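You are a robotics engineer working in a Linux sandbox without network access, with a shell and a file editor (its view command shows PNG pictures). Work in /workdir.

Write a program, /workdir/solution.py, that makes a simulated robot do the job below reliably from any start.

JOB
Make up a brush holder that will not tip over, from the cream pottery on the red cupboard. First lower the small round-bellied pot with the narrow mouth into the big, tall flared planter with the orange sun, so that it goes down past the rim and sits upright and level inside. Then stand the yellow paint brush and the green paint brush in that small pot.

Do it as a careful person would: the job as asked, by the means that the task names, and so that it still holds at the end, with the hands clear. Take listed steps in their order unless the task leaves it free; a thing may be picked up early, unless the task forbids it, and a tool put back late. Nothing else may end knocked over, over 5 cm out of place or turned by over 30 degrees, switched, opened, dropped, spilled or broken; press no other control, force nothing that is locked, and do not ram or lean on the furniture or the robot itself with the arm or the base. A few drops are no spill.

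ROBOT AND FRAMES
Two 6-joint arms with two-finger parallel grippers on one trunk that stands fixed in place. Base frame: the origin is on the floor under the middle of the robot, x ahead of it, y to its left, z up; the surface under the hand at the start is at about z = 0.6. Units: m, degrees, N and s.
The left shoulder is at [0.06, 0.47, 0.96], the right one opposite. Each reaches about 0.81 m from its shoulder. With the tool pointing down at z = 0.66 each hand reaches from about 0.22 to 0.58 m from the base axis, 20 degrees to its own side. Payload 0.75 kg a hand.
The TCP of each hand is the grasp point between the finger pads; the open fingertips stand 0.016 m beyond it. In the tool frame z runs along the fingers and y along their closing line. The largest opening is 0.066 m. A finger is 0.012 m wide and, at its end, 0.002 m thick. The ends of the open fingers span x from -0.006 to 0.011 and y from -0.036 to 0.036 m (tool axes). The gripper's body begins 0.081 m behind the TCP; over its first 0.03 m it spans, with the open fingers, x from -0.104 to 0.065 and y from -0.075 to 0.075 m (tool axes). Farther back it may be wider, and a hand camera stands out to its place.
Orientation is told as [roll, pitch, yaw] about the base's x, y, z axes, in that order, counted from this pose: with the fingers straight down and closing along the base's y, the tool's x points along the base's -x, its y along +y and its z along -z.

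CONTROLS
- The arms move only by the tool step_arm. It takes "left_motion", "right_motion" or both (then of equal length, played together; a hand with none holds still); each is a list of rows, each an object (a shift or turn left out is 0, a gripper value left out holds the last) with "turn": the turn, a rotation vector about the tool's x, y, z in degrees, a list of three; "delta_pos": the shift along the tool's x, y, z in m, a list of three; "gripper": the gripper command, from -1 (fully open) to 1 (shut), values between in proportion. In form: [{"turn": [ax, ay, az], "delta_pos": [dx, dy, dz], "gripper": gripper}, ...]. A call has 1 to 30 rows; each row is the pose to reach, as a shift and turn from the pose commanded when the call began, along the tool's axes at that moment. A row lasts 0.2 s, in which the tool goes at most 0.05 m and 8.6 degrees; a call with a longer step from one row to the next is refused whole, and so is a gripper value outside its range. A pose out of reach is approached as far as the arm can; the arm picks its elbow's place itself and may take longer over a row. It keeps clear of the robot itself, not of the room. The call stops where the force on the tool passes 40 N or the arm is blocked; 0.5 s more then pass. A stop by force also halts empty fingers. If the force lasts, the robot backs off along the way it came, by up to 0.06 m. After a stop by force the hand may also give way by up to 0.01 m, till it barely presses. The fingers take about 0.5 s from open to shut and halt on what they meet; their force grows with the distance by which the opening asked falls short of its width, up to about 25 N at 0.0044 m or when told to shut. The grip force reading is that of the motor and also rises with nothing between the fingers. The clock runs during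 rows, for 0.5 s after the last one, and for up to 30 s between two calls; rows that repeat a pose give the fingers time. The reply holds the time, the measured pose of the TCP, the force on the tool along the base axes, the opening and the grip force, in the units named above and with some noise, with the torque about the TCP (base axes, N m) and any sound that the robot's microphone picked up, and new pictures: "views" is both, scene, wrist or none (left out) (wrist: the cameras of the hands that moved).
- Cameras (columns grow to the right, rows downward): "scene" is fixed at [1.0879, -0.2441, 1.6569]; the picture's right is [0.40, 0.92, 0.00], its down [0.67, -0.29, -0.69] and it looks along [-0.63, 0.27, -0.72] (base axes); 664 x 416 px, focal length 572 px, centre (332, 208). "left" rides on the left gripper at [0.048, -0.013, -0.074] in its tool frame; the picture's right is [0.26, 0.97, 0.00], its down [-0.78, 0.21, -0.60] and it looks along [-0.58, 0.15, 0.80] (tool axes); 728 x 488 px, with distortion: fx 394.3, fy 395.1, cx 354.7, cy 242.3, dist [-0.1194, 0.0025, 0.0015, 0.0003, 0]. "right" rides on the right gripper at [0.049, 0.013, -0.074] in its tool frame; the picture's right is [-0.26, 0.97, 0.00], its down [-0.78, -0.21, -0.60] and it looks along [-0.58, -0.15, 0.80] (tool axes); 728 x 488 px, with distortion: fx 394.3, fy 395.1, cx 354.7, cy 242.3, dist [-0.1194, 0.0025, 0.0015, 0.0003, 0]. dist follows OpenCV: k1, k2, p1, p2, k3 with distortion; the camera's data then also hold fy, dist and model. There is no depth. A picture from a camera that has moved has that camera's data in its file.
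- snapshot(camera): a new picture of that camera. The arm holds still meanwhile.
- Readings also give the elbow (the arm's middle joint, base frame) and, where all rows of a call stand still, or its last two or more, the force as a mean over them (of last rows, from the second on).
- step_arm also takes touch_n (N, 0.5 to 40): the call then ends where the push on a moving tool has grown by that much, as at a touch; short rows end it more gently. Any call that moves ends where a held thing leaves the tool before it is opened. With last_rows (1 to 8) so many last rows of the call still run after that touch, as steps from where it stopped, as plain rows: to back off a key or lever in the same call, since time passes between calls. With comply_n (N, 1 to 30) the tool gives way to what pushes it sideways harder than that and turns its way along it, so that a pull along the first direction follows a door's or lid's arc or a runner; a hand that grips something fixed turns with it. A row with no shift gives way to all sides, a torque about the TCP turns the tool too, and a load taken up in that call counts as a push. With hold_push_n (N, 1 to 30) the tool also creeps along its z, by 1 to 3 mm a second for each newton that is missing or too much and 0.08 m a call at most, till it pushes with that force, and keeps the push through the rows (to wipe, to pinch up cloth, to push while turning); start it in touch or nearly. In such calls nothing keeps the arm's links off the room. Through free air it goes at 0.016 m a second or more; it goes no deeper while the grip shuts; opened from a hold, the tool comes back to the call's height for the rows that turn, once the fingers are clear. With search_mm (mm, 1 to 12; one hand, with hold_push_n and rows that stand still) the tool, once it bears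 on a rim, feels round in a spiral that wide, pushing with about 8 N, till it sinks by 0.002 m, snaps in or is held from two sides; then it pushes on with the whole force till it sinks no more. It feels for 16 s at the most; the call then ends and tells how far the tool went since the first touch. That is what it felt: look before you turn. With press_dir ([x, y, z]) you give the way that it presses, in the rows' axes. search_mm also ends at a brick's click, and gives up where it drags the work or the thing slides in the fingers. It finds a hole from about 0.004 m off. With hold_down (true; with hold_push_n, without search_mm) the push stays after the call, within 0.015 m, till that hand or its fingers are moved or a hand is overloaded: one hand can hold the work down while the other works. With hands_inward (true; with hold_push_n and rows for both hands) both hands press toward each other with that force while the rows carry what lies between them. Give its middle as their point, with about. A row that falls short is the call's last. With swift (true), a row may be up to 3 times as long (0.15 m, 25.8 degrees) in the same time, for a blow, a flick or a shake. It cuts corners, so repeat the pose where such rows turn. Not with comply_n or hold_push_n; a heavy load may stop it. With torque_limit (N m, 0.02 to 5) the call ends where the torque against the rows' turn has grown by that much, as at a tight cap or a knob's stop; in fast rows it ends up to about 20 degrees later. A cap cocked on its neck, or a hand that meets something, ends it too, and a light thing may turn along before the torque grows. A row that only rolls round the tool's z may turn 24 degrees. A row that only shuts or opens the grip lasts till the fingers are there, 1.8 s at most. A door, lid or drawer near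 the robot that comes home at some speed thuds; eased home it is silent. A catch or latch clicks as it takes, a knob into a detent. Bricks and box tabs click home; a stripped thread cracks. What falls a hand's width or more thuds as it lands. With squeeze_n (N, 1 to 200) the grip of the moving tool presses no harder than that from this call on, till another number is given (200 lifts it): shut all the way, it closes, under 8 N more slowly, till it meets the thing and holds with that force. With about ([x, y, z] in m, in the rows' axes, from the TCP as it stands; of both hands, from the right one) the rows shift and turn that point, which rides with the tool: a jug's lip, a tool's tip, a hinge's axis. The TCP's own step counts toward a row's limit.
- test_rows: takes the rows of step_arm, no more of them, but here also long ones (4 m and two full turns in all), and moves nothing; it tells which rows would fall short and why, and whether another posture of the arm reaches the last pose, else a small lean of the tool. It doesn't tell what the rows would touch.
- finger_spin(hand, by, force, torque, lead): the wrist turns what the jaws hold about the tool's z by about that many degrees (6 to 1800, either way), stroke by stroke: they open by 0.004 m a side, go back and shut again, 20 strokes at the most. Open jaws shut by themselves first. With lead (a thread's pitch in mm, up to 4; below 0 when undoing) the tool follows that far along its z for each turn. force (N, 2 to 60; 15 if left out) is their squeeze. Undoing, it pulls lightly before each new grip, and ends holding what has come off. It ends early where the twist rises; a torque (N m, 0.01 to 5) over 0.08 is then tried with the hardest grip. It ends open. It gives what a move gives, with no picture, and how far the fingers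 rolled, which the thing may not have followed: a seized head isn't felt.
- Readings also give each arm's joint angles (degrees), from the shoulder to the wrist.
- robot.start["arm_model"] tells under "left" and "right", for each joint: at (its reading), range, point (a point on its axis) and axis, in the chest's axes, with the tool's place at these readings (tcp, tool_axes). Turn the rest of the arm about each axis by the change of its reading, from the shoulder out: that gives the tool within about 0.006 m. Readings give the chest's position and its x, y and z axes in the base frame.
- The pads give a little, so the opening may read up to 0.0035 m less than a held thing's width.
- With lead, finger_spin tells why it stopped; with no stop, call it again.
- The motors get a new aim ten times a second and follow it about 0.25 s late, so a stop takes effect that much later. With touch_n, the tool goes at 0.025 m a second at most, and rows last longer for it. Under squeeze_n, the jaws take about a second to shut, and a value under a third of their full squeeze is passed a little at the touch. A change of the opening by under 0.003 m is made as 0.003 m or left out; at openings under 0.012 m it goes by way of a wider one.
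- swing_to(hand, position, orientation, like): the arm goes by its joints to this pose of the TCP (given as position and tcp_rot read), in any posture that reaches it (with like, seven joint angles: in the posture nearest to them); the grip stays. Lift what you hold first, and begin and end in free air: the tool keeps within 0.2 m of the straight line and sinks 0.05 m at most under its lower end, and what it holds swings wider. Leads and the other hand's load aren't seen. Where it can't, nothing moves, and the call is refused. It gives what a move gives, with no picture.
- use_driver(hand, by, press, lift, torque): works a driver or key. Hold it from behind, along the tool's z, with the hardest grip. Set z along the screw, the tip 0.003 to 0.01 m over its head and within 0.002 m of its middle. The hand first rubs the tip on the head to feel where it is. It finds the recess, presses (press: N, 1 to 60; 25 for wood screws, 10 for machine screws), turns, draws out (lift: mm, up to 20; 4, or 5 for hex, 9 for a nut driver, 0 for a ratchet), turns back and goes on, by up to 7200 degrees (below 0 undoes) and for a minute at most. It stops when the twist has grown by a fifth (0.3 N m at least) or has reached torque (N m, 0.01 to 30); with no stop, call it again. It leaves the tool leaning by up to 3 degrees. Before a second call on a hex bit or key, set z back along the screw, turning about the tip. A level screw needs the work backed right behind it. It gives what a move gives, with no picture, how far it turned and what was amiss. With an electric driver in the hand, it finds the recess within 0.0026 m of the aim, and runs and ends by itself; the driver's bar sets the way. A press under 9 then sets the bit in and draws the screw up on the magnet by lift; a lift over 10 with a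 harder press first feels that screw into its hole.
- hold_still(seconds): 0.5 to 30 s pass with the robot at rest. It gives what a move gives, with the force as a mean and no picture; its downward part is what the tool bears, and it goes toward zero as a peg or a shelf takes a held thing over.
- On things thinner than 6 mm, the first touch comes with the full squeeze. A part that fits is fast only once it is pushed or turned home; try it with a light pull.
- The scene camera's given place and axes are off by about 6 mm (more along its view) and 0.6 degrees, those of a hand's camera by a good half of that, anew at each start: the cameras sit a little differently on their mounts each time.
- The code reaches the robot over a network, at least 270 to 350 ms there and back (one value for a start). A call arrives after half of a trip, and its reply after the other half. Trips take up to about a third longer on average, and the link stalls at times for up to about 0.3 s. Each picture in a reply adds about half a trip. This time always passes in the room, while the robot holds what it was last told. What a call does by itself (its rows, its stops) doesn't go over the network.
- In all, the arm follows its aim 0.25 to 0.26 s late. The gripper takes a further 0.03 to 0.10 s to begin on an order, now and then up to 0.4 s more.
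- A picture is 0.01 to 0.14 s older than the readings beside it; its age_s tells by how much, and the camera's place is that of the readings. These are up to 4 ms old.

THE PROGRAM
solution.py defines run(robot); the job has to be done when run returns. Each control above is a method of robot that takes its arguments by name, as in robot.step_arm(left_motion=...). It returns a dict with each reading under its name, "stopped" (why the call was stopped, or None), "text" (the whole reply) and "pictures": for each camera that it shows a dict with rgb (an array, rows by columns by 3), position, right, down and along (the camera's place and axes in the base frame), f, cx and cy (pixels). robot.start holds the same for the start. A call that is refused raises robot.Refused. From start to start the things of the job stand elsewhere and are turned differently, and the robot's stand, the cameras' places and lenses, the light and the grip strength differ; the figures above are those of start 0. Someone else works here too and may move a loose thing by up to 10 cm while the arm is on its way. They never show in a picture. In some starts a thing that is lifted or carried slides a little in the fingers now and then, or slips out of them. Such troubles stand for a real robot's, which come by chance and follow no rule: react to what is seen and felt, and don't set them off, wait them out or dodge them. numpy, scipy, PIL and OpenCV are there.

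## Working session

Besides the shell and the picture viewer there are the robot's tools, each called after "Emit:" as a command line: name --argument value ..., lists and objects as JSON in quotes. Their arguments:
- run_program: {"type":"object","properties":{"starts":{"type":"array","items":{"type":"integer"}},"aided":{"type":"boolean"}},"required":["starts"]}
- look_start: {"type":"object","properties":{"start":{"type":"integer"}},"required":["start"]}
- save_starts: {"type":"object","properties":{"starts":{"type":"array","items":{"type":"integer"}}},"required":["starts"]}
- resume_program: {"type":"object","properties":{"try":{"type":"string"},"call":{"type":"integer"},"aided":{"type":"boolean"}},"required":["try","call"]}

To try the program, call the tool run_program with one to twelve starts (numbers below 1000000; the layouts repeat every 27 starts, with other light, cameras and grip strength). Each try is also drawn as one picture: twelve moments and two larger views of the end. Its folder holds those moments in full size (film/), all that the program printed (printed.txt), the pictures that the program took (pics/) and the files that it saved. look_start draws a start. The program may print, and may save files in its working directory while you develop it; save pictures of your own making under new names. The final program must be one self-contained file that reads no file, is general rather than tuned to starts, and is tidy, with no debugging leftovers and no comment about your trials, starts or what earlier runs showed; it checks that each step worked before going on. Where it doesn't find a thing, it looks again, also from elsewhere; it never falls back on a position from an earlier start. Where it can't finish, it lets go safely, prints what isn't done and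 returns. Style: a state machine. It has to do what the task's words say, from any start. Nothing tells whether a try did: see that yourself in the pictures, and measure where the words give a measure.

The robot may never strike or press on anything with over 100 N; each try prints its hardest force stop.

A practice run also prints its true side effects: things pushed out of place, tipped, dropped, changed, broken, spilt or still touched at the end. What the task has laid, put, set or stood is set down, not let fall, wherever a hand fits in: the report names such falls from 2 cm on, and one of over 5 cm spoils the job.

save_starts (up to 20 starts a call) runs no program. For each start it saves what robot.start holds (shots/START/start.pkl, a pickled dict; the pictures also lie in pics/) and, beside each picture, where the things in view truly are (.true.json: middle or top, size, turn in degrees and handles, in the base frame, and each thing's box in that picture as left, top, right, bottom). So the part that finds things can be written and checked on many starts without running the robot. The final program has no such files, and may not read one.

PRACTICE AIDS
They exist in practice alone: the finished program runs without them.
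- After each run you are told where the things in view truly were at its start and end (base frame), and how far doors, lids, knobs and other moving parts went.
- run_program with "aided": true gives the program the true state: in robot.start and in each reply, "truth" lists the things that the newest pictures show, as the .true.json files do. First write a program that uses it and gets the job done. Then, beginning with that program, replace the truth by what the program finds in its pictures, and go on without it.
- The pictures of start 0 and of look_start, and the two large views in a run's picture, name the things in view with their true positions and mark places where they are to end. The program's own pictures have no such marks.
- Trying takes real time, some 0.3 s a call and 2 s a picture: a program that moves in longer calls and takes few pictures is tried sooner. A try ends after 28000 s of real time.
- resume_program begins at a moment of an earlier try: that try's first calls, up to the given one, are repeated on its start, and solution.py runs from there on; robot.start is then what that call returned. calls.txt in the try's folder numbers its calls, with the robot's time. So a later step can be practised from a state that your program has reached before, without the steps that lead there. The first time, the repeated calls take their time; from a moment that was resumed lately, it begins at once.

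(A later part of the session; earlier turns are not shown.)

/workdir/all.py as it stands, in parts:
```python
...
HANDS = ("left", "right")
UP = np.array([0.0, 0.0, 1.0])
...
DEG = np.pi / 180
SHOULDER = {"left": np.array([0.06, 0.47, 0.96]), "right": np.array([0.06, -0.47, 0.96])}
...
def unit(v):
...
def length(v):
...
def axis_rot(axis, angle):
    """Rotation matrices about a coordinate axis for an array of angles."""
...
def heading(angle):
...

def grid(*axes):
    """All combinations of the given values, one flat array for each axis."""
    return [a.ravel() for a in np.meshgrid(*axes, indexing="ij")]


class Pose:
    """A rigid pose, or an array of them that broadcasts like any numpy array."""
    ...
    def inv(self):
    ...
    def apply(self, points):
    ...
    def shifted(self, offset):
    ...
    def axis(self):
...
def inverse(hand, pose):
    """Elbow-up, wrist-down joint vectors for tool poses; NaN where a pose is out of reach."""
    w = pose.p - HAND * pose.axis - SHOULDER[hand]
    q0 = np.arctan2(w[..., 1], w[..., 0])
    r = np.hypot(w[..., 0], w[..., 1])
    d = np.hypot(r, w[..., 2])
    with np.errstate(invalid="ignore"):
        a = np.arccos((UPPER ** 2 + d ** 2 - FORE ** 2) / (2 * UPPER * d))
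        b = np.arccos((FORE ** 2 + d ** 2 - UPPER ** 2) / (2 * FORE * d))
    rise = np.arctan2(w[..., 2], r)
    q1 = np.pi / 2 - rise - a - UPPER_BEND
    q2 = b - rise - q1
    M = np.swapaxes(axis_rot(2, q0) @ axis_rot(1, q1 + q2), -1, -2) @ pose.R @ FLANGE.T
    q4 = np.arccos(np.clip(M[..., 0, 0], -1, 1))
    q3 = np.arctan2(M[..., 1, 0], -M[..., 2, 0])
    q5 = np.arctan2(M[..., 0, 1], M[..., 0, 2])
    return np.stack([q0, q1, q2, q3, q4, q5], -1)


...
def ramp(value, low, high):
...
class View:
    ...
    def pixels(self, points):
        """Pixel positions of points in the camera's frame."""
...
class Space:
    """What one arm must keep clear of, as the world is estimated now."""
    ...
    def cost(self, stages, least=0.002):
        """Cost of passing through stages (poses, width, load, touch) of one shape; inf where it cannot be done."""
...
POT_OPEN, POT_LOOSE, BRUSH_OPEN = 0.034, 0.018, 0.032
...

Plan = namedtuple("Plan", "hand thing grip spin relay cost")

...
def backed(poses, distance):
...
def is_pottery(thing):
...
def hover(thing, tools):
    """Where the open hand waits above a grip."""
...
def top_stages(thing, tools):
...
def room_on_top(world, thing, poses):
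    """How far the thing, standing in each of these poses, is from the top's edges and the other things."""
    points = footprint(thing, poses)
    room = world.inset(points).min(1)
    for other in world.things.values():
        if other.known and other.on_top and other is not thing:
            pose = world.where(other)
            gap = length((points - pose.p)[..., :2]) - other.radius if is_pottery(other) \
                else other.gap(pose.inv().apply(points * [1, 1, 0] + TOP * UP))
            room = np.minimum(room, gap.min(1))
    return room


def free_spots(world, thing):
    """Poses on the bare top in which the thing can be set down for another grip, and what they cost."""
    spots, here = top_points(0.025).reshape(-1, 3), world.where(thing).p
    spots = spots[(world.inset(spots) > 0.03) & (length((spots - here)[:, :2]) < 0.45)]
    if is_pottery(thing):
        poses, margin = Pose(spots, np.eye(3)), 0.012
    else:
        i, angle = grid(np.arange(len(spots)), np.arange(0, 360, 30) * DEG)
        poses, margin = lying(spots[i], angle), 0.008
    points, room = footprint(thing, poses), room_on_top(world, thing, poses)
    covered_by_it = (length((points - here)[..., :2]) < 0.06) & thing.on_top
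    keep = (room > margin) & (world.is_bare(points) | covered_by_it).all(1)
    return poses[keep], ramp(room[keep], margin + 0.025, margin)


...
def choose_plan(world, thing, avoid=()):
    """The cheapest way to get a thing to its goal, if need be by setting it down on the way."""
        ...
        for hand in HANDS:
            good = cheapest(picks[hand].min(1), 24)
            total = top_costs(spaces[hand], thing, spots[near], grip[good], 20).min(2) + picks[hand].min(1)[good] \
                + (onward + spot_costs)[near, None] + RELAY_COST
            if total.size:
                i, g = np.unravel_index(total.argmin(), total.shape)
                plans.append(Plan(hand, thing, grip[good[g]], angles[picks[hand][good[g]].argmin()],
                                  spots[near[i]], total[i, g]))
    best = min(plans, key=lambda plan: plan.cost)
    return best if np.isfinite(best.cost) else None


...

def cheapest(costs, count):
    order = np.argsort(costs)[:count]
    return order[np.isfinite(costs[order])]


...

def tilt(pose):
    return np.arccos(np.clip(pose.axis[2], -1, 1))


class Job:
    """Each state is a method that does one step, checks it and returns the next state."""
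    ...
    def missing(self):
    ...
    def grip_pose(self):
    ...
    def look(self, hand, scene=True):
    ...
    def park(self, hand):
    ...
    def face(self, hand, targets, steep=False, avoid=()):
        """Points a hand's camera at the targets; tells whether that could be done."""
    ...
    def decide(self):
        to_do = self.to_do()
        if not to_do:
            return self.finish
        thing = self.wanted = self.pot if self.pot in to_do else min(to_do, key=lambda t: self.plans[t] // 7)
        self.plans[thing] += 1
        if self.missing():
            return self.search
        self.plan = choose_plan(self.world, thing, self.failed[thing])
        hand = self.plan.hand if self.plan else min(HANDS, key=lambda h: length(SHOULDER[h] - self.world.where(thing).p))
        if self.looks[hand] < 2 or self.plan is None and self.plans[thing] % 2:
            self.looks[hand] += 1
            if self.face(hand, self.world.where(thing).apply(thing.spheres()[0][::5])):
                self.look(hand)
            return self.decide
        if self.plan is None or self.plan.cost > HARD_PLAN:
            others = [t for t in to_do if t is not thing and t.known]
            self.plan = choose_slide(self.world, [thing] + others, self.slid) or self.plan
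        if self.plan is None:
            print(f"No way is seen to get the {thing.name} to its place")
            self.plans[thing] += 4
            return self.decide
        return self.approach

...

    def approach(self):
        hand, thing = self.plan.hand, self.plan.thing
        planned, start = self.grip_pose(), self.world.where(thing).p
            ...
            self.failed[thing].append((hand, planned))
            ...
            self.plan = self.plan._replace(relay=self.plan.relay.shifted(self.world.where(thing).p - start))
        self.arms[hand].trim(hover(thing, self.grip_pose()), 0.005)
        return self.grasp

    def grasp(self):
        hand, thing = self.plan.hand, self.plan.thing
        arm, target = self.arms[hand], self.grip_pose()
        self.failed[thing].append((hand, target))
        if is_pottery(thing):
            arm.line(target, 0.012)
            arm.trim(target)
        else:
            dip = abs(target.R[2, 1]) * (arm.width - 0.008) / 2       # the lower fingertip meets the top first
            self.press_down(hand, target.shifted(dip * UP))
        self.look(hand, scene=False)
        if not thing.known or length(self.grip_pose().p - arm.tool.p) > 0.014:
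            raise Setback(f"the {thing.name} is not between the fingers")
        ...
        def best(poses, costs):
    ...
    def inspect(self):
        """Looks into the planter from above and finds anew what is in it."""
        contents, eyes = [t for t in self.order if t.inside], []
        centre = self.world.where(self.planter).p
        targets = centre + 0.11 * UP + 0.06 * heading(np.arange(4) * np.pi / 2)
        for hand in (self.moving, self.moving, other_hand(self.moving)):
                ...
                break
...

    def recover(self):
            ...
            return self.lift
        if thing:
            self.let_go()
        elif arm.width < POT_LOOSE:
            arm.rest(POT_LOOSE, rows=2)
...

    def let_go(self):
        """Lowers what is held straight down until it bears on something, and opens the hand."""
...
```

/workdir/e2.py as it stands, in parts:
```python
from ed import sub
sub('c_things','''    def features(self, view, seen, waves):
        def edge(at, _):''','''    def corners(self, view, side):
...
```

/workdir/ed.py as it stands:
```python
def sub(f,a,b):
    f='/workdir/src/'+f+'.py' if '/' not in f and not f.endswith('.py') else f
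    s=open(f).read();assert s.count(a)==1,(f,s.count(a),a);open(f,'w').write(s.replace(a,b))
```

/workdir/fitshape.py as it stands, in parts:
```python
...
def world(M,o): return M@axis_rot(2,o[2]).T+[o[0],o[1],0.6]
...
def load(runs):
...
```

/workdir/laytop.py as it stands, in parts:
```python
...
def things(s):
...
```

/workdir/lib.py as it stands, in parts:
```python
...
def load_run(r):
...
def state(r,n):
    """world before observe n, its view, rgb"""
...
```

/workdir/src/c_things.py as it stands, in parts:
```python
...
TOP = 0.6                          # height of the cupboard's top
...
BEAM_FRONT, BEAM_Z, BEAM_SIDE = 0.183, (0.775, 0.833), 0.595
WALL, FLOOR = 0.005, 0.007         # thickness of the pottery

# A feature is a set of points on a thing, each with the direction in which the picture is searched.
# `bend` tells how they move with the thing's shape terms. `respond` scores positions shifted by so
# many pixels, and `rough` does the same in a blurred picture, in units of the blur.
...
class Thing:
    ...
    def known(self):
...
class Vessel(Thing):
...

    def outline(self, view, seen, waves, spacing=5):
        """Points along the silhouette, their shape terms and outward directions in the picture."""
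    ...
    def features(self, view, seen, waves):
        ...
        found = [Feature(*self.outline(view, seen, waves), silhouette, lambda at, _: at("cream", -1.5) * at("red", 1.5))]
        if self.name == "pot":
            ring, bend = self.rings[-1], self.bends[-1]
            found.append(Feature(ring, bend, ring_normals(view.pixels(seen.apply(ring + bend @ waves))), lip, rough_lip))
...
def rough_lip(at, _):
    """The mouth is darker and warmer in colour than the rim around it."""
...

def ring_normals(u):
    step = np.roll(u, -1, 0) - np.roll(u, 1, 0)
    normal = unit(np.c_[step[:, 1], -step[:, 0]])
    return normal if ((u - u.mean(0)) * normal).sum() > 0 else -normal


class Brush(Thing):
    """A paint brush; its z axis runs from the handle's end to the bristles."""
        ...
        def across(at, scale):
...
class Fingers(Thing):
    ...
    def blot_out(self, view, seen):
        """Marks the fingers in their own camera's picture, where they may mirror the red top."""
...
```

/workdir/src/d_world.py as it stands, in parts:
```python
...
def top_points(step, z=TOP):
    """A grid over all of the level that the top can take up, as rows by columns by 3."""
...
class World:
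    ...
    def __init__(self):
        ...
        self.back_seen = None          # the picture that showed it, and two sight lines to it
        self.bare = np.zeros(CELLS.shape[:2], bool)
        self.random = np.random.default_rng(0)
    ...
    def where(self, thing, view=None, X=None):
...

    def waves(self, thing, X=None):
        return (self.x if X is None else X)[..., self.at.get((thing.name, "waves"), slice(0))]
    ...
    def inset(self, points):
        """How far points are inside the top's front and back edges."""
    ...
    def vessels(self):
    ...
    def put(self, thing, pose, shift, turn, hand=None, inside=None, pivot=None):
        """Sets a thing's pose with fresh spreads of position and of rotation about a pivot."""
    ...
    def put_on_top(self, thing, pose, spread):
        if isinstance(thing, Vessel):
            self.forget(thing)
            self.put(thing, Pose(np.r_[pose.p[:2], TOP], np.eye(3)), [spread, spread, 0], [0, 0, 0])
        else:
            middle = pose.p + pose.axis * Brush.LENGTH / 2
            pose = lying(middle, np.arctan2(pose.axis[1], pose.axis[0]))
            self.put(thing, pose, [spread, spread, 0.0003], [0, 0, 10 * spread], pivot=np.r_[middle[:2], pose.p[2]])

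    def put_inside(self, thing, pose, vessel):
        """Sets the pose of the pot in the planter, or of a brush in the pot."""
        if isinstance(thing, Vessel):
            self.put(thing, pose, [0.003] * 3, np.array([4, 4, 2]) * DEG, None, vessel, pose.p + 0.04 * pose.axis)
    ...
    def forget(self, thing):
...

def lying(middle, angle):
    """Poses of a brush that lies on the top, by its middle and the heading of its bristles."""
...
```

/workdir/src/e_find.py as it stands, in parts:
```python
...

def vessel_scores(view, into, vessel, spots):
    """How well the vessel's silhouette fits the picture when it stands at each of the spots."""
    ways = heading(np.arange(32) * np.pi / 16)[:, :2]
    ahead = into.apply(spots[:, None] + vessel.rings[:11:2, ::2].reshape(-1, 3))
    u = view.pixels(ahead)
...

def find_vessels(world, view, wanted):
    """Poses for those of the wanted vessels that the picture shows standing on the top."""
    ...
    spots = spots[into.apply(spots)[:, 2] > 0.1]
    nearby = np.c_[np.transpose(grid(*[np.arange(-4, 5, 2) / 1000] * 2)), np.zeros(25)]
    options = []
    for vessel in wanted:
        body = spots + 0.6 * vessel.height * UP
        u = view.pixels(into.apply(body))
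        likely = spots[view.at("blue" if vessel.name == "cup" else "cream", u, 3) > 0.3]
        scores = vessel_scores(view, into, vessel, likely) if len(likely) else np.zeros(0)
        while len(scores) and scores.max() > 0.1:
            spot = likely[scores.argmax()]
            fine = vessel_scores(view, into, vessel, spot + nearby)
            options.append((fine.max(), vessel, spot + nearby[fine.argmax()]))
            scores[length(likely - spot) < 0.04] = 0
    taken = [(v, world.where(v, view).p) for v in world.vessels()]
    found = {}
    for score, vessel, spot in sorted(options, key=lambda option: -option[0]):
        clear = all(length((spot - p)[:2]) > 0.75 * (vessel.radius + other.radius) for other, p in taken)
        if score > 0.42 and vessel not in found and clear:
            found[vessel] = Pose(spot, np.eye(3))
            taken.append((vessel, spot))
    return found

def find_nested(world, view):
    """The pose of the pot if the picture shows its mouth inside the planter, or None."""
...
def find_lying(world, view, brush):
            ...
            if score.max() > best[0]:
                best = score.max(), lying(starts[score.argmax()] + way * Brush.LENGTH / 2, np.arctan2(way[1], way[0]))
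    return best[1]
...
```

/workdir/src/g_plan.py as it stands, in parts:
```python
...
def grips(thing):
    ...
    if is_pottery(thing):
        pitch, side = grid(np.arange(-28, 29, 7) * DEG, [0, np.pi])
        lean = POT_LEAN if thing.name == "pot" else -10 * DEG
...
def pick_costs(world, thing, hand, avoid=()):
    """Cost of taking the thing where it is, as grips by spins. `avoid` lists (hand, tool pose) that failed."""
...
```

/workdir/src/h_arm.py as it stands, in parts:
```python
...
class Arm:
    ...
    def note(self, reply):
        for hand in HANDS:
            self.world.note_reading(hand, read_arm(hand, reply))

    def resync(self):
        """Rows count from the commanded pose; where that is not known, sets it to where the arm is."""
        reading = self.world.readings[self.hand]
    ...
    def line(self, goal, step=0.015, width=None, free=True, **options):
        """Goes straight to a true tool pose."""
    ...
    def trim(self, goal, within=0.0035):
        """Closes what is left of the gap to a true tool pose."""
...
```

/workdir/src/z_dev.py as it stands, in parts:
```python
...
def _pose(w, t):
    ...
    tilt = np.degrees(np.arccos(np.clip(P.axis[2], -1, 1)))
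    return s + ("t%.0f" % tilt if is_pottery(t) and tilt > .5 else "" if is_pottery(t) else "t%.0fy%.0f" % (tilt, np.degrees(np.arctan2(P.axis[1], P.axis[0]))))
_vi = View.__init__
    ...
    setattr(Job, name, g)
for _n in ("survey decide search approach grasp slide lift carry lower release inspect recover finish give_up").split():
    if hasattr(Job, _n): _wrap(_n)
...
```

View /workdir/t.png

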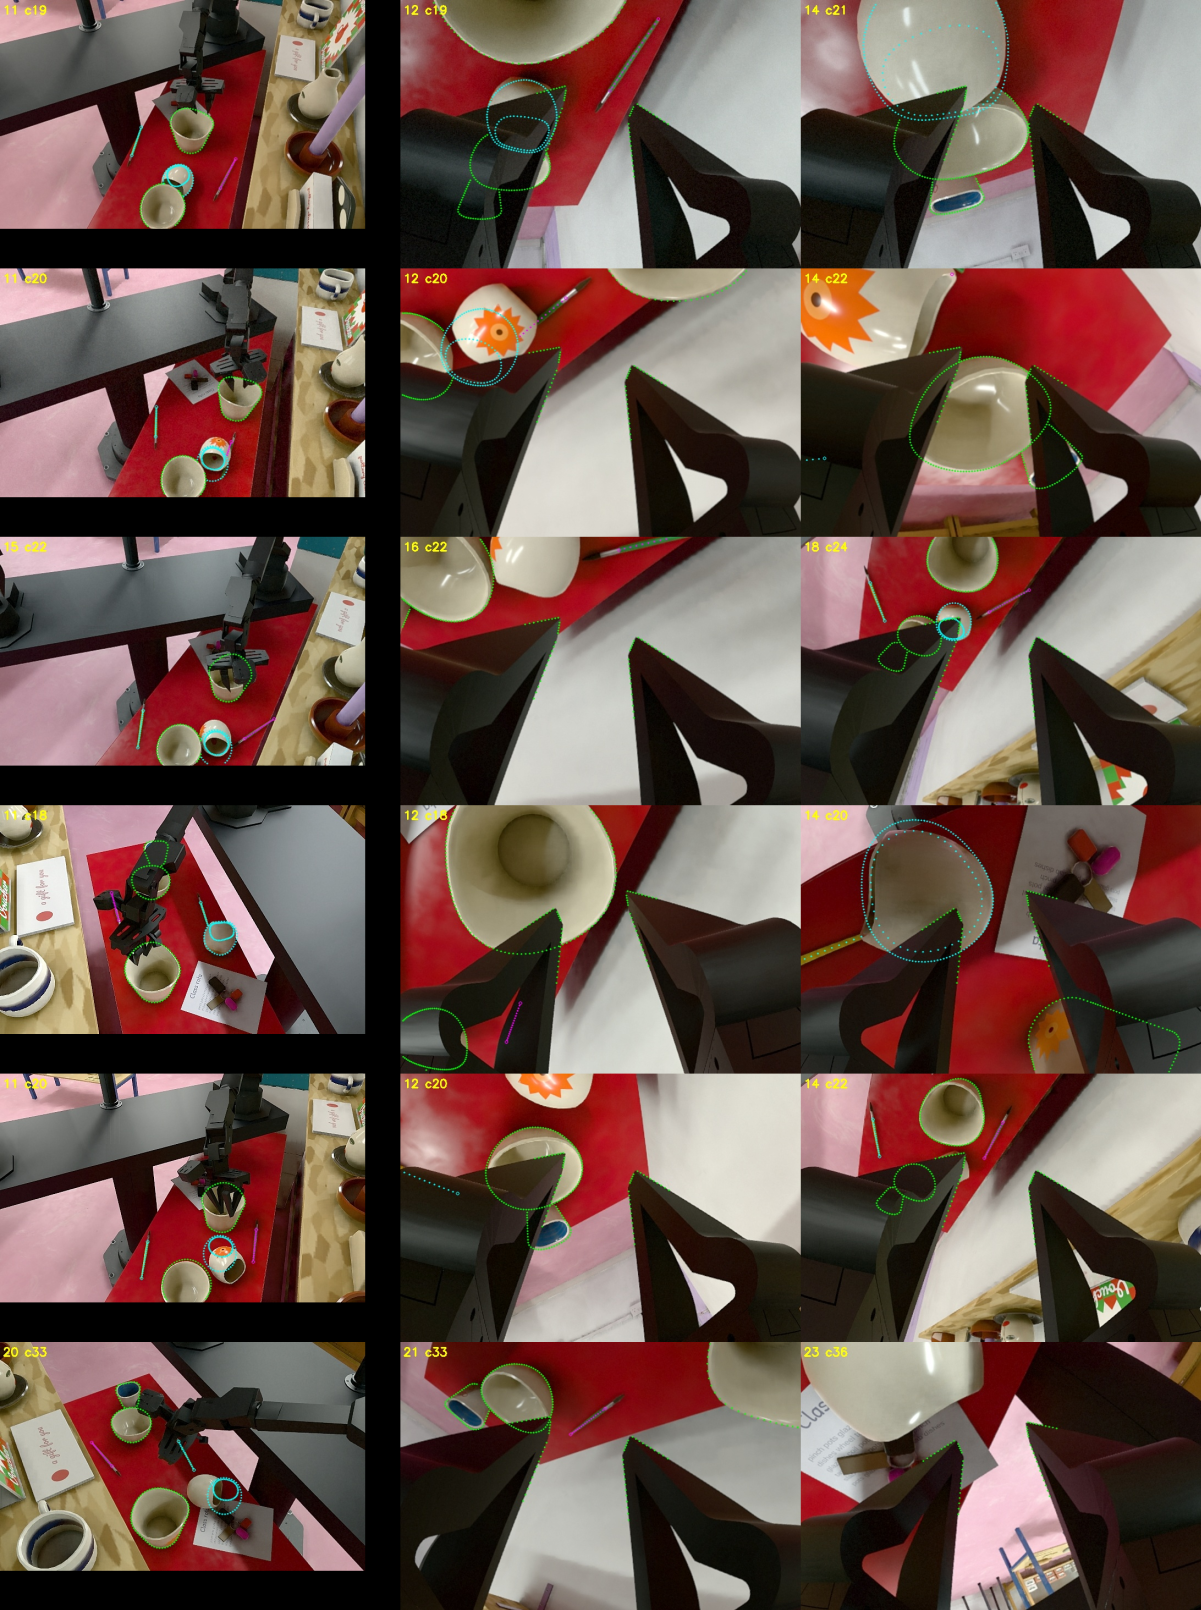

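```bash
cd /workdir
cat > t_tipdata.py <<'E'
"""labelled views of the pot on the top from aided runs -> tip.pkl"""
import sys
from lib import *
out=[]
for r in sys.argv[1:]:
    L,S=load_run(r);known={}
    for n_,k,o in L:
        t={x['name']:x for x in o.get('truth',[]) or []}
        if 'sun pinch pot' in t and 'sun cup' in t: known[tuple(t['sun pinch pot']['centre'])]=unit(np.array(t['sun pinch pot']['centre'])-t['sun cup']['top'])
    for n,s in enumerate(S):
        t={x['name']:x for x in L[s['call']][2].get('truth',[]) or []}
        p=t.get('sun pinch pot')
        if not p or abs(p['centre'][2]-.641)>.002 or ('pot' in s['things'] and s['things']['pot'][2]): continue
        ax=known.get(tuple(p['centre']),UP if p['tilt']<3 else None)
        out.append((r,n,s['camera'],np.array(p['centre']),p['tilt'],ax))
pickle.dump(out,open('tip.pkl','wb'))
import itertools
for k,g in itertools.groupby(out,lambda x:(x[0],tuple(x[3]),x[4])):
    g=list(g);print(k[0],np.array(k[1]),k[2],None if g[0][5] is None else round(np.degrees(np.arctan2(g[0][5][1],g[0][5][0]))),[x[1] for x in g])
E
python3 t_tipdata.py 012_start27 012_start28 012_start29 012_start30 012_start31 012_start32
```

```text
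012_start27 [0.449 0.086 0.641] 0 0 [0, 1, 2, 3, 4, 5, 6, 7, 8]
012_start27 [0.488 0.065 0.641] 70 -53 [11, 12, 13, 14]
012_start27 [0.471 0.062 0.641] 70 -60 [16, 17, 18, 19]
012_start27 [0.472 0.063 0.642] 69 -58 [20, 21]
012_start27 [0.484 0.08  0.641] 69 -35 [22, 23, 24, 25, 26, 27, 28, 29, 30, 31, 32, 33, 34, 35, 36, 37, 38, 39, 40]
012_start27 [0.467 0.055 0.641] 70 -36 [41, 42, 43, 44]
012_start27 [0.468 0.051 0.641] 70 -40 [45, 46]
012_start27 [0.426 0.06  0.641] 69 -49 [48, 49, 50]
012_start28 [0.395 0.147 0.641] 0 0 [0, 1, 2, 3, 4, 5, 6, 7, 8]
012_start28 [0.483 0.152 0.641] 70 -47 [11, 12, 13, 14, 15, 16, 17, 18, 19, 20, 21, 22, 23, 24, 25, 26, 27, 28, 29, 30, 31, 32, 33, 34, 35, 36, 37]
012_start29 [0.413 0.121 0.641] 0 0 [0, 1, 2, 3, 4, 5]
012_start29 [0.431 0.172 0.641] 0 0 [6, 7, 8, 9, 10, 11, 12]
012_start29 [0.504 0.132 0.641] 70 -16 [15, 16, 17, 18, 19, 20, 21, 22, 23, 24, 25, 26]
012_start29 [0.505 0.132 0.641] 70 -18 [27, 28]
012_start29 [0.506 0.132 0.641] 70 -18 [29, 30, 31, 32, 33, 34, 35, 36, 37, 38, 39, 40]
012_start29 [0.505 0.132 0.641] 70 -18 [43, 44, 45, 46, 47]
012_start30 [ 0.409 -0.231  0.641] 0 0 [0, 1, 2, 3, 4, 5, 6, 7, 8]
012_start30 [ 0.241 -0.123  0.641] 70 -127 [11, 12, 13, 14]
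012_start30 [ 0.243 -0.143  0.641] 70 -129 [16, 17, 18, 19, 20, 21, 22, 23, 24, 25, 26, 27, 28, 29, 30, 31, 32, 33, 34, 35, 36, 37, 38, 39, 40, 41, 42]
012_start31 [0.449 0.085 0.641] 0 0 [0, 1, 2, 3, 4, 5, 6, 7, 8]
012_start31 [0.537 0.116 0.641] 70 7 [11, 12, 13, 14, 15, 16, 17, 18, 19, 20, 21, 22, 23, 24, 25, 26, 27, 28, 29, 30, 31, 32, 33, 34, 35, 36, 37, 38, 39, 40, 41, 42, 43, 44, 45]
012_start32 [ 0.351 -0.194  0.641] 0 0 [0, 1, 2, 3, 4, 5, 6, 7, 8]
012_start32 [ 0.316 -0.065  0.641] 0 0 [11, 12, 13, 14, 15, 16, 17]
012_start32 [ 0.306 -0.022  0.641] 69 129 [20, 21, 22, 23, 24, 25, 26, 27]
012_start32 [ 0.308 -0.021  0.641] 69 125 [28, 29, 30, 31]
012_start32 [ 0.316 -0.044  0.641] 69 127 [32, 33, 34, 35, 36, 37, 38, 39, 40, 41, 42, 43, 44, 45, 46, 47, 48, 49]
```

```bash
cd /workdir && python3 - <<'E'
from ed import sub
sub('e_find','''def find_nested(world, view):''','''def pot_scores(world, view, poses, blur):
    """How well a picture shows the pot's silhouette and mouth in each of these poses; `blur` is in metres."""
    pot, camera = world.things["pot"], world.camera(view)
    seen, ways = camera.inv() @ poses, heading(np.arange(24) * np.pi / 12)[:, :2]
    if seen.p[:, 2].min() < 0.06:
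        return np.zeros(poses.shape)
    blur = max(round(blur * view.f[0] / seen.p[:, 2].mean()), 1)
    u = view.pixels(seen.apply(pot.rings[[0, 2, 4, 6, 8, 10], ::2].reshape(-1, 3)))
    at = view.across(np.take_along_axis(u, (u @ ways.T).argmax(1)[..., None], 1), ways, blur)
    silhouette = at("cream", -1.5) * (at("red", 1.5) - 0.2 * at("cream", 1.5)) - at("red", -1.5)
    u = view.pixels(seen.apply(pot.rings[-1, ::2]))
    at = view.across(u, ring_normals(u), blur)
    lip = np.minimum(rough_lip(at, None), 0.6) - 0.2 * at("cream", -1.5)
    return silhouette.mean(1) + ramp(pot.facing(seen), 0.1, 0.3) * lip.mean(1)


def find_attitude(world, views, spot):
    """The pose of the pot on the top near this spot, upright or on its side, that fits the pictures best."""
    random, found = world.random, []
    for tilt in REST_TILTS:
        spread = np.r_[0.012, 0.012, 2.0 * (tilt > 0)]
        guesses = np.r_[spot[:2], 0] + spread * random.standard_normal((600 if tilt else 200, 3))
        for blur, shrink in ((0.003, 0.3), (0.002, 0.15), (0.0012, 0.08)):
            poses = fallen(guesses[:, :2], guesses[:, 2], tilt)
            scores = sum(pot_scores(world, view, poses, blur) for view in views)
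            guesses = np.repeat(guesses[np.argsort(-scores)[:12]], 25, 0)
            guesses += shrink * spread * [1, 1, 0.4] * random.standard_normal(guesses.shape)
        found.append((scores.max() - 0.03 * len(views) * (tilt > 0), poses[scores.argmax()]))
    return max(found, key=lambda pair: pair[0])


def find_nested(world, view):''')
sub('c_things','''def ring_normals(u):
    step = np.roll(u, -1, 0) - np.roll(u, 1, 0)
    normal = unit(np.c_[step[:, 1], -step[:, 0]])
    return normal if ((u - u.mean(0)) * normal).sum() > 0 else -normal
''','''def ring_normals(u):
    """Outward directions along closed curves in the picture."""
    normal = unit(np.roll(u, -1, -2) - np.roll(u, 1, -2))[..., ::-1] * [1, -1]
    return normal * np.sign(((u - u.mean(-2, keepdims=True)) * normal).sum((-2, -1), keepdims=True))
''')
sub('c_things','''    def outline(self, view, seen, waves, spacing=5):''','''    def facing(self, seen):
        """The cosine of the angle at which a camera looks into the mouth, given poses in its frame."""
        return -(unit(seen.p + self.height * seen.axis) * seen.axis).sum(-1)

    def outline(self, view, seen, waves, spacing=5):''')
sub('c_things','''        if self.name == "pot":
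            ring''','''        if self.name == "pot" and self.facing(seen) > 0.2:
            ring''')
sub('d_world','''def lying(middle, angle):''','''def fallen(middle, angle, tilt):
    """Poses of the pot at rest on the top, by its middle and the heading and tilt of its axis."""
    R = axis_rot(2, angle) @ axis_rot(1, tilt)
    return Pose(middle[..., :2] @ np.eye(2, 3) + (TOP + POT_MIDDLE) * UP - POT_MIDDLE * R[..., 2], R)


def lying(middle, angle):''')
sub('c_things','''WALL, FLOOR = 0.005, 0.007         # thickness of the pottery
''','''WALL, FLOOR = 0.005, 0.007         # thickness of the pottery
POT_MIDDLE = 0.041                 # height of the pot's middle, however it lies
REST_TILTS = (0, 70 * DEG, 100 * DEG)
''')
E
cat > t_tip.py <<'E'
from lib import *
D=pickle.load(open('tip.pkl','rb'));rng=np.random.default_rng(1);last=None;line=''
for r,n,cam,c,tl,ax in D:
    w,v,im=state(r,n)
    if w.back is None: continue
    if 'left' not in w.mounts or 'right' not in w.mounts: continue
    if cam!='scene':
        f=w.fingers[cam];f.blot_out(v,w.camera(v).inv()@w.where(f,v))
    a=w.camera(v).inv().apply(c[None])[0];u=v.pixels(a)
    key=(r,tl>30,round(c[0],2))
    if key!=last: print(line);line='%s t%d: '%(r[-2:],tl);last=key
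    t0=time.time();s,P=find_attitude(w,[v],c+rng.standard_normal(3)*.008);dt=time.time()-t0
    m=P.p+POT_MIDDLE*P.axis;e=np.degrees(np.arccos(np.clip(P.axis@ax,-1,1)))
    line+='%s%d[%.2f %dmm %d°] '%(cam[0],n,s,1e3*length((m-c)[:2]),e) if e>20 or s<.3 else '%s '%('.' if e<10 else ',')
print(line,dt)
E
python3 t_tip.py
```

```text
27 t0: . . . . . l8[0.26 4mm 0°] 
27 t70: . l12[0.17 4mm 2°] s13[0.30 5mm 139°] l14[0.20 8mm 86°] 
27 t70: s16[0.36 5mm 140°] l17[0.13 8mm 32°] . l19[0.26 6mm 84°] , . 
27 t69: l22[0.23 3mm 30°] . l24[0.46 4mm 35°] . l26[0.19 3mm 30°] . l28[0.19 7mm 9°] . l30[0.19 10mm 10°] . l32[0.21 3mm 80°] . l34[0.35 6mm 31°] . . s37[0.36 8mm 35°] l38[0.33 4mm 32°] s39[0.36 7mm 36°] . 
27 t70: . . . . . l46[0.23 3mm 36°] 
27 t69: . l49[0.02 13mm 136°] . 
28 t0: . . . . l7[0.26 8mm 0°] l8[0.27 10mm 70°] 
28 t70: . . . l14[0.22 13mm 39°] . . . l18[0.24 17mm 41°] . . . l22[0.22 18mm 51°] . l24[0.28 8mm 4°] . l26[0.23 19mm 42°] . l28[0.29 8mm 1°] . l30[0.20 17mm 42°] . l32[0.29 9mm 1°] . l34[0.25 21mm 46°] . . . 
29 t0: . . . 
29 t0: . . . . . l11[0.25 5mm 0°] l12[0.28 3mm 0°] 
29 t70: . l16[0.25 7mm 1°] . . s19[0.33 4mm 68°] l20[0.22 4mm 93°] . l22[0.18 1mm 3°] . l24[0.18 13mm 96°] . . . l28[0.25 3mm 87°] 
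29 t70: . l30[0.29 2mm 9°] . l32[0.22 5mm 1°] . l34[0.27 13mm 80°] . . . . . r40[0.00 6mm 71°] 
29 t70: . . . r46[0.00 4mm 70°] . 
30 t0: . . . . . . 
30 t70: . r12[0.00 10mm 70°] s13[0.29 7mm 8°] r14[0.11 9mm 7°] . r17[0.21 8mm 1°] . l19[0.18 5mm 2°] s20[0.29 5mm 6°] r21[0.29 9mm 1°] . r23[0.30 10mm 3°] s24[0.17 8mm 13°] . . l27[0.24 14mm 4°] s28[0.19 11mm 51°] r29[0.25 7mm 3°] . l31[0.20 10mm 1°] s32[0.18 10mm 47°] r33[0.28 6mm 3°] . l35[0.27 16mm 3°] s36[0.18 9mm 47°] r37[0.24 5mm 3°] . l39[0.28 10mm 1°] s40[0.17 10mm 50°] r41[0.24 8mm 28°] . 
31 t0: . . . . . l8[0.25 1mm 0°] 
31 t70: . l12[0.25 3mm 162°] . l14[0.20 3mm 94°] . r16[0.04 31mm 54°] . l18[0.28 12mm 121°] . l20[0.24 15mm 140°] . r22[0.03 32mm 54°] . l24[0.30 14mm 119°] . l26[0.13 7mm 131°] . r28[0.04 36mm 51°] . l30[0.27 6mm 10°] . l32[0.13 14mm 163°] . r34[0.05 41mm 98°] . l36[0.28 8mm 8°] . l38[0.16 10mm 138°] . . . l42[0.17 4mm 65°] . . . 
32 t0: . . . . . . 
32 t0: . r12[0.23 5mm 0°] . . . . l17[0.18 9mm 0°] 
32 t69: s20[0.22 7mm 95°] l21[0.00 6mm 69°] . r23[0.12 8mm 14°] . . s26[0.18 4mm 0°] l27[0.19 2mm 5°] . . . l31[0.23 3mm 1°] 
32 t69: . l33[0.23 4mm 3°] s34[0.28 5mm 18°] l35[0.23 11mm 139°] . . s38[0.19 8mm 54°] l39[0.05 8mm 127°] l40[0.01 3mm 69°] s41[0.17 8mm 54°] l42[0.12 15mm 49°] s43[0.27 5mm 2°] r44[0.12 7mm 2°] . . . r48[0.16 5mm 0°] .  0.12527084350585938
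```

```bash
cd /workdir && cat > t_tip2.py <<'E'
from lib import *
import lib
rng=np.random.default_rng(0)
g0=grips
for r,n,c,hd in [('012_start27',12,(.488,.065),-53),('012_start28',12,(.483,.152),-47),('012_start29',16,(.504,.132),-16),('012_start30',12,(.241,-.123),-127),('012_start31',12,(.537,.116),7),('012_start32',21,(.306,-.022),129)]:
    w,v,im=state(r,n);pot=w.things['pot'];out=[]
    for d in range(0,360,45):
        w.put(pot,fallen(np.array(c),np.radians(hd+d),70*DEG),[0]*3,[0]*3)
        out.append(min(pick_costs(w,pot,h).min() for h in HANDS))
    print(r,np.round(out,1))
E
python3 t_tip2.py; sed -i 's/np.arange(-28, 29, 7) \* DEG, \[0, np.pi\]/np.arange(-49, 50, 7) * DEG, [0, np.pi]/' src/g_plan.py; python3 t_tip2.py;  sed -i 's/np.arange(-49, 50, 7) \* DEG, \[0, np.pi\]/np.arange(-28, 29, 7) * DEG, [0, np.pi]/' src/g_plan.py
```

```text
012_start27 [inf inf inf 1.6 inf 1.4 inf inf]
012_start28 [inf inf inf 2.8 inf 0.5 1.6 inf]
012_start29 [inf inf 3.9 1.9 1.9 1.8 inf inf]
012_start30 [inf 0.6 0.3 2.8 1.9 2.1 inf inf]
012_start31 [inf inf 1.8 inf 1.7 inf inf inf]
012_start32 [2.1 inf inf 0.3 0.9 inf inf 0.4]
012_start27 [inf inf inf 1.6 5.4 1.4 4.5 inf]
012_start28 [inf inf 5.1 2.4 3.2 0.5 1.6 inf]
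012_start29 [inf inf 2.1 1.9 1.9 1.8 inf inf]
012_start30 [4.6 0.6 0.3 2.1 1.9 2.1 inf inf]
012_start31 [inf 6.6 1.8 4.1 1.7 5.5 inf inf]
012_start32 [2.1 inf 4.  0.3 0.9 inf 3.2 0.4]
```

```bash
cd /workdir && python3 - <<'E'
from ed import sub
# world
sub('d_world','''        self.bare = np.zeros''','''        self.upset = False             # whether the pot may have fallen over
        self.bare = np.zeros''')
sub('d_world','''    def waves(self, thing, X=None):''','''    def middle(self, thing):
        pose = self.where(thing)
        return pose.p + pose.axis * thing.height / 2

    def waves(self, thing, X=None):''')
sub('d_world','''        if isinstance(thing, Vessel):
            self.forget(thing)
            self.put(thing, Pose(np.r_[pose.p[:2], TOP], np.eye(3)), [spread, spread, 0], [0, 0, 0])
        else:
            middle = pose.p + pose.axis * Brush.LENGTH / 2
            pose = lying(middle, np.arctan2(pose.axis[1], pose.axis[0]))
            self.put(thing, pose, [spread, spread, 0.0003], [0, 0, 10 * spread], pivot=np.r_[middle[:2], pose.p[2]])
''','''        self.forget(thing)
        middle = pose.p + pose.axis * thing.height / 2
        if isinstance(thing, Brush):
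            pose = lying(middle, bearing(pose.axis))
            self.put(thing, pose, [spread, spread, 0.0003], [0, 0, 10 * spread], pivot=np.r_[middle[:2], pose.p[2]])
        elif is_tipped(pose):
            self.put(thing, pose, [spread, spread, 0.001], [25 * spread * UP, 3 * DEG * pose.R[:, 1], 0 * UP], pivot=middle)
        else:
            self.put(thing, Pose(np.r_[pose.p[:2], TOP], np.eye(3)), [spread, spread, 0], [0, 0, 0])
''')
sub('d_world','''def fallen(middle''','''def is_tipped(pose):
    return tilt(pose) > 45 * DEG


def fallen(middle''')
sub('a_kin','''def grid(*axes):''','''def bearing(v):
    return np.arctan2(v[..., 1], v[..., 0])


def tilt(pose):
    return np.arccos(np.clip(pose.axis[..., 2], -1, 1))


def grid(*axes):''')
sub('a_kin','q0 = np.arctan2(w[..., 1], w[..., 0])','q0 = bearing(w)')
sub('i_job','''def tilt(pose):
    return np.arccos(np.clip(pose.axis[2], -1, 1))


''','')
sub('g_plan','np.arctan2(pose.axis[1], pose.axis[0])','bearing(pose.axis)')
sub('e_find','np.arctan2(way[1], way[0])','bearing(way)')
# finder
sub('e_find','''def vessel_scores(view, into, vessel, spots):
    """How well the vessel's silhouette fits the picture when it stands at each of the spots."""''','''def vessel_scores(view, seen, vessel):
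    """How well the vessel's silhouette fits the picture in each of these poses in the camera's frame."""''')
sub('e_find','ahead = into.apply(spots[:, None] + vessel.rings[:11:2, ::2].reshape(-1, 3))','ahead = seen.apply(vessel.rings[:11:2, ::2].reshape(-1, 3))')
sub('e_find','''    nearby = np.c_[np.transpose(grid(*[np.arange(-4, 5, 2) / 1000] * 2)), np.zeros(25)]
    options = []
    for vessel in wanted:
''','''    options = []
    for vessel in wanted:
        nearby = attitudes(vessel.name == "pot" and world.upset)
''')
sub('e_find','''        scores = vessel_scores(view, into, vessel, likely) if len(likely) else np.zeros(0)
        while len(scores) and scores.max() > 0.1:
            spot = likely[scores.argmax()]
            fine = vessel_scores(view, into, vessel, spot + nearby)
            options.append((fine.max(), vessel, spot + nearby[fine.argmax()]))
            scores[length(likely - spot) < 0.04] = 0
    taken = [(v, world.where(v, view).p) for v in world.vessels()]
    found = {}
    for score, vessel, spot in sorted(options, key=lambda option: -option[0]):
        clear = all(length((spot - p)[:2]) > 0.75 * (vessel.radius + other.radius) for other, p in taken)
        if score > 0.42 and vessel not in found and clear:
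            found[vessel] = Pose(spot, np.eye(3))
''','''        scores = vessel_scores(view, into @ Pose(likely, np.eye(3)), vessel) if len(likely) else np.zeros(0)
        while len(scores) and scores.max() > 0.1:
            spot = likely[scores.argmax()]
            poses = nearby.shifted(spot * [1, 1, 0])
            fine = vessel_scores(view, into @ poses, vessel)
            options.append((fine.max(), vessel, spot, poses[fine.argmax()]))
            scores[length(likely - spot) < 0.04] = 0
    taken = [(v, world.middle(v)) for v in world.vessels()]
    found = {}
    for score, vessel, spot, pose in sorted(options, key=lambda option: -option[0]):
        clear = all(length((spot - p)[:2]) > 0.7 * (vessel.radius + other.radius) for other, p in taken)
        if score > 0.42 and vessel not in found and clear:
            found[vessel] = pose
''')
sub('e_find','''def find_vessels(world, view, wanted):''','''def attitudes(tipped_too):
    """Poses of a vessel that rests on the top close to the origin."""
    offsets = np.arange(-4, 5, 2) / 1000
    x, y, angle, lean = grid(offsets, offsets, [0], [0])
    if tipped_too:
        more = grid(2 * offsets, 2 * offsets, np.arange(0, 360, 30) * DEG, [REST_TILTS[1]])
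        x, y, angle, lean = np.hstack([[x, y, angle, lean], more])
    return fallen(np.c_[x, y], angle, lean)


def find_vessels(world, view, wanted):''')
s=open('src/e_find.py').read()
s=s.replace('for tilt in REST_TILTS','for lean in REST_TILTS').replace('(tilt > 0)','(lean > 0)').replace('600 if tilt else','600 if lean else').replace('guesses[:, 2], tilt)','guesses[:, 2], lean)')
open('src/e_find.py','w').write(s)
sub('d_world','''def fallen(middle, angle, tilt):
    """Poses of the pot at rest on the top, by its middle and the heading and tilt of its axis."""
    R = axis_rot(2, angle) @ axis_rot(1, tilt)''','''def fallen(middle, angle, lean):
    """Poses of the pot at rest on the top, by its middle and the heading and lean of its axis."""
    R = axis_rot(2, angle) @ axis_rot(1, lean)''')
# plan
sub('g_plan','''Plan = namedtuple("Plan", "hand thing grip spin relay cost")''','''# `relay` is where the thing is to rest on the top if it cannot go straight to its goal.
Plan = namedtuple("Plan", "hand thing grip spin relay cost push", defaults=[False])''')
sub('g_plan','''            pose = world.where(other)
            gap = length((points - pose.p)[..., :2]) - other.radius if is_pottery(other) \\
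                else other.gap(pose.inv().apply(points * [1, 1, 0] + TOP * UP))
            room = np.minimum(room, gap.min(1))
''','''            if is_pottery(other):
                gap = length((points - world.middle(other))[..., :2]) - other.radius
            else:
                gap = other.gap(world.where(other).inv().apply(points * [1, 1, 0] + TOP * UP))
            room = np.minimum(room, gap.min(1))
''')
sub('g_plan','''def cheapest(costs, count):''','''def righting_stroke(pose):
    """For a pot on its side: where a push on the top of its rim begins and ends, and where it then stands."""
    ahead, lean = heading(bearing(pose.axis)), tilt(pose)
    pivot = pose.apply(np.array([[0.03, 0, 0]]))[0] * [1, 1, 0] + TOP * UP
    start, end = (pivot + 0.103 * (np.sin(a - 39 * DEG) * ahead + np.cos(a - 39 * DEG) * UP) for a in (lean, 26 * DEG))
    return start + 0.024 * ahead, end + 0.008 * ahead, Pose(pivot - 0.03 * ahead, np.eye(3))


def choose_push(world):
    """A plan that tips the fallen pot back onto its base with the fingertips, or None."""
    pot, pose = world.things["pot"], world.where(world.things["pot"])
    start, end, upright = righting_stroke(pose)
    if world.inset(upright.p) < 0.035:
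        return None
    crowding = 12 * ramp(room_on_top(world, pot, upright[None])[0], -0.01, -0.05)
    pitch, roll, flip = grid(np.arange(-36, 37, 9) * DEG, np.arange(-24, 25, 8) * DEG, [0, np.pi])
    R = axis_rot(2, bearing(pose.axis)) @ axis_rot(1, np.pi + pitch) @ axis_rot(0, roll) @ axis_rot(2, flip)
    tools, plans = backed(Pose(start, R), 0.003), []
    for hand in HANDS:
        costs = Space(world, hand, other_arm=False).cost(top_stages(pot, tools)) + crowding
        costs += (pitch / (30 * DEG)) ** 2 + (roll / (16 * DEG)) ** 2
        costs += Space(world, hand, pot, other_arm=False).cost(
            [(tools.shifted(share * (end - start)), POT_OPEN, None, ()) for share in (0, 0.5, 1)])
        plans += [Plan(hand, pot, pose.inv() @ tools[i], 0, upright, costs[i], True) for i in cheapest(costs, 1)]
    return best_plan(plans)


def best_plan(plans):
    return min((plan for plan in plans if plan and np.isfinite(plan.cost)), key=lambda plan: plan.cost, default=None)


def cheapest(costs, count):''')
sub('g_plan','''    best = min(plans, key=lambda plan: plan.cost)
    return best if np.isfinite(best.cost) else None
''','''    if is_pottery(thing) and thing.on_top and is_tipped(world.where(thing)):
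        plans.append(choose_push(world))
    return best_plan(plans)
''')
sub('g_plan','''spots, here = top_points(0.025).reshape(-1, 3), world.where(thing).p''','''spots, here = top_points(0.025).reshape(-1, 3), world.middle(thing)''')
# job
sub('i_job','''            return self.search
        self.plan = choose_plan''','''            return self.search
        if thing is self.pot and self.world.upset:
            return self.inspect if thing.inside else self.examine
        self.plan = choose_plan''')
sub('i_job','''        for hand in HANDS:
            self.park(hand)
        for hand in HANDS:
            if self.missing():''','''        for hand in HANDS:
            self.park(hand)
        self.world.upset |= not self.pot.known
        for hand in HANDS:
            if self.missing():''')
sub('i_job','''    def approach(self):''','''    def examine(self):
        """Looks at the pot from two places above it, to tell whether it still stands upright."""
        spot, views, eyes = self.world.middle(self.pot), [], []
        hand = min(HANDS, key=lambda h: length(SHOULDER[h] - spot))
        for _ in range(2):
            if self.face(hand, spot + 0.05 * heading(np.arange(4) * np.pi / 2), True, eyes):
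                views.append(self.look(hand)[0])
                eyes.append(self.world.camera(views[-1]).p)
        score, pose = find_attitude(self.world, views or [self.look(hand)[0]], spot)
        self.world.forget(self.pot)
        if score > 0.25:
            self.world.upset = False
            self.world.put_on_top(self.pot, pose, 0.004)
            self.look(hand)
        return self.decide

    def approach(self):''')
sub('i_job','''        self.arms[hand].trim(hover(thing, self.grip_pose()), 0.005)
        return self.grasp
''','''        self.arms[hand].trim(hover(thing, self.grip_pose()), 0.005)
        return self.push if self.plan.push else self.grasp

    def push(self):
        """Tips the fallen pot back onto its base by the top of its rim."""
        arm, target = self.arms[self.plan.hand], self.grip_pose()
        start, end, upright = righting_stroke(self.world.where(self.pot))
        arm.line(target, 0.012)
        arm.trim(target)
        self.world.upset = True
        arm.line(target.shifted(end - start), 0.005, free=False)
        self.world.put_on_top(self.pot, upright, 0.01)
        arm.line(hover(self.pot, arm.tool))
        return self.decide
''')
sub('i_job','''        contents, eyes = [t for t in self.order if t.inside], []
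''','''        contents, eyes = [t for t in self.order if t.inside], []
        self.world.upset &= not self.pot.inside
''')
sub('i_job','''        if thing:
            self.let_go()
        elif''','''        self.world.upset |= self.wanted is self.pot
        if thing:
            self.let_go()
        elif''')
sub('i_job','''        to_do = self.to_do()
        if not to_do:''','''        if self.world.upset and self.pot.inside:
            return self.inspect
        to_do = self.to_do()
        if not to_do:''')
sub('i_job','''            return self.inspect if thing.inside else self.examine
''','''            return self.examine
''')
sub('z_dev','"survey decide search approach grasp slide','"survey decide search examine push approach grasp slide')
sub('z_dev','"" if is_pottery(t) else "t%.0fy%.0f"','"" if is_pottery(t) else "t%.0fy%.0f"')
sub('z_dev','("t%.0f" % tilt if is_pottery(t) and tilt > .5 else','("t%.0f" % tilt if is_pottery(t) and 30 > tilt > .5 else "t%.0fy%.0f" % (tilt, np.degrees(bearing(P.axis))) if tilt >= 30 else')
E
cat > t_tip2.py <<'E'
from lib import *
for r,n,c,hd in [('012_start27',12,(.488,.065),-53),('012_start28',12,(.483,.152),-47),('012_start29',16,(.504,.132),-16),('012_start30',12,(.241,-.123),-127),('012_start31',12,(.537,.116),7),('012_start32',21,(.306,-.022),129)]:
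    w,v,im=state(r,n);pot=w.things['pot'];out=[];t0=time.time()
    for d in range(0,360,45):
        w.put(pot,fallen(np.array(c),np.radians(hd+d),70*DEG),[0]*3,[0]*3)
        p=choose_plan(w,pot);q=choose_push(w);out.append('-' if p is None else '%s%s%.1f(%s)'%(p.hand[0],'P' if p.push else 'r' if p.relay else 'd',p.cost,q and round(q.cost,1)))
    print(r,*out,round(time.time()-t0))
E
python3 t_tip2.py; python3 t_scene.py 2>&1 | tail -4
```

```text
012_start27 lP3.3(3.3) lP3.1(3.1) lP1.0(1.0) ld4.6(8.5) lP13.1(13.1) ld4.2(9.8) lP0.4(0.4) lP2.6(2.6) 1
012_start28 lP0.1(0.1) lP0.1(0.1) lP0.0(0.0) lP4.5(4.5) lP2.2(2.2) lP0.1(0.1) lP0.0(0.0) lP0.1(0.1) 1
012_start29 lP0.7(0.7) lP0.3(0.3) lr9.2(11.4) ld5.3(11.8) lP0.3(0.3) lP0.2(0.2) lP2.4(2.4) lP2.9(2.9) 1
012_start30 rP3.2(3.2) rP2.4(2.4) rd3.1(None) rr8.1(None) - rP2.4(2.4) rP2.5(2.5) rP7.8(7.8) 0
012_start31 lP1.2(1.2) lP1.0(1.0) ld5.5(7.7) lP1.3(1.3) lP0.7(0.7) lP1.0(1.0) lP1.3(1.3) lP1.9(1.9) 1
012_start32 rP0.1(0.1) rP1.9(1.9) rP0.1(0.1) rP0.0(0.0) rP0.0(0.0) rP1.1(1.1) lP0.9(0.9) rP0.0(0.0) 3
24 [('scene', {'green': [12, 30, 0]}), ('left', {'green': [14, 32, -1]}), ('right', {'green': [14, 32, 0]})]
26 [('scene', {'pot': [1, 22], 'planter': [2, 23], 'yellow': [1, 24, -1]})]
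32 [('scene', {'bowl': [-14, -18], 'cup': [-17, -23], 'green': [-14, -17, 0]}), ('left', {'cup': [-16, -17]})]
done
```

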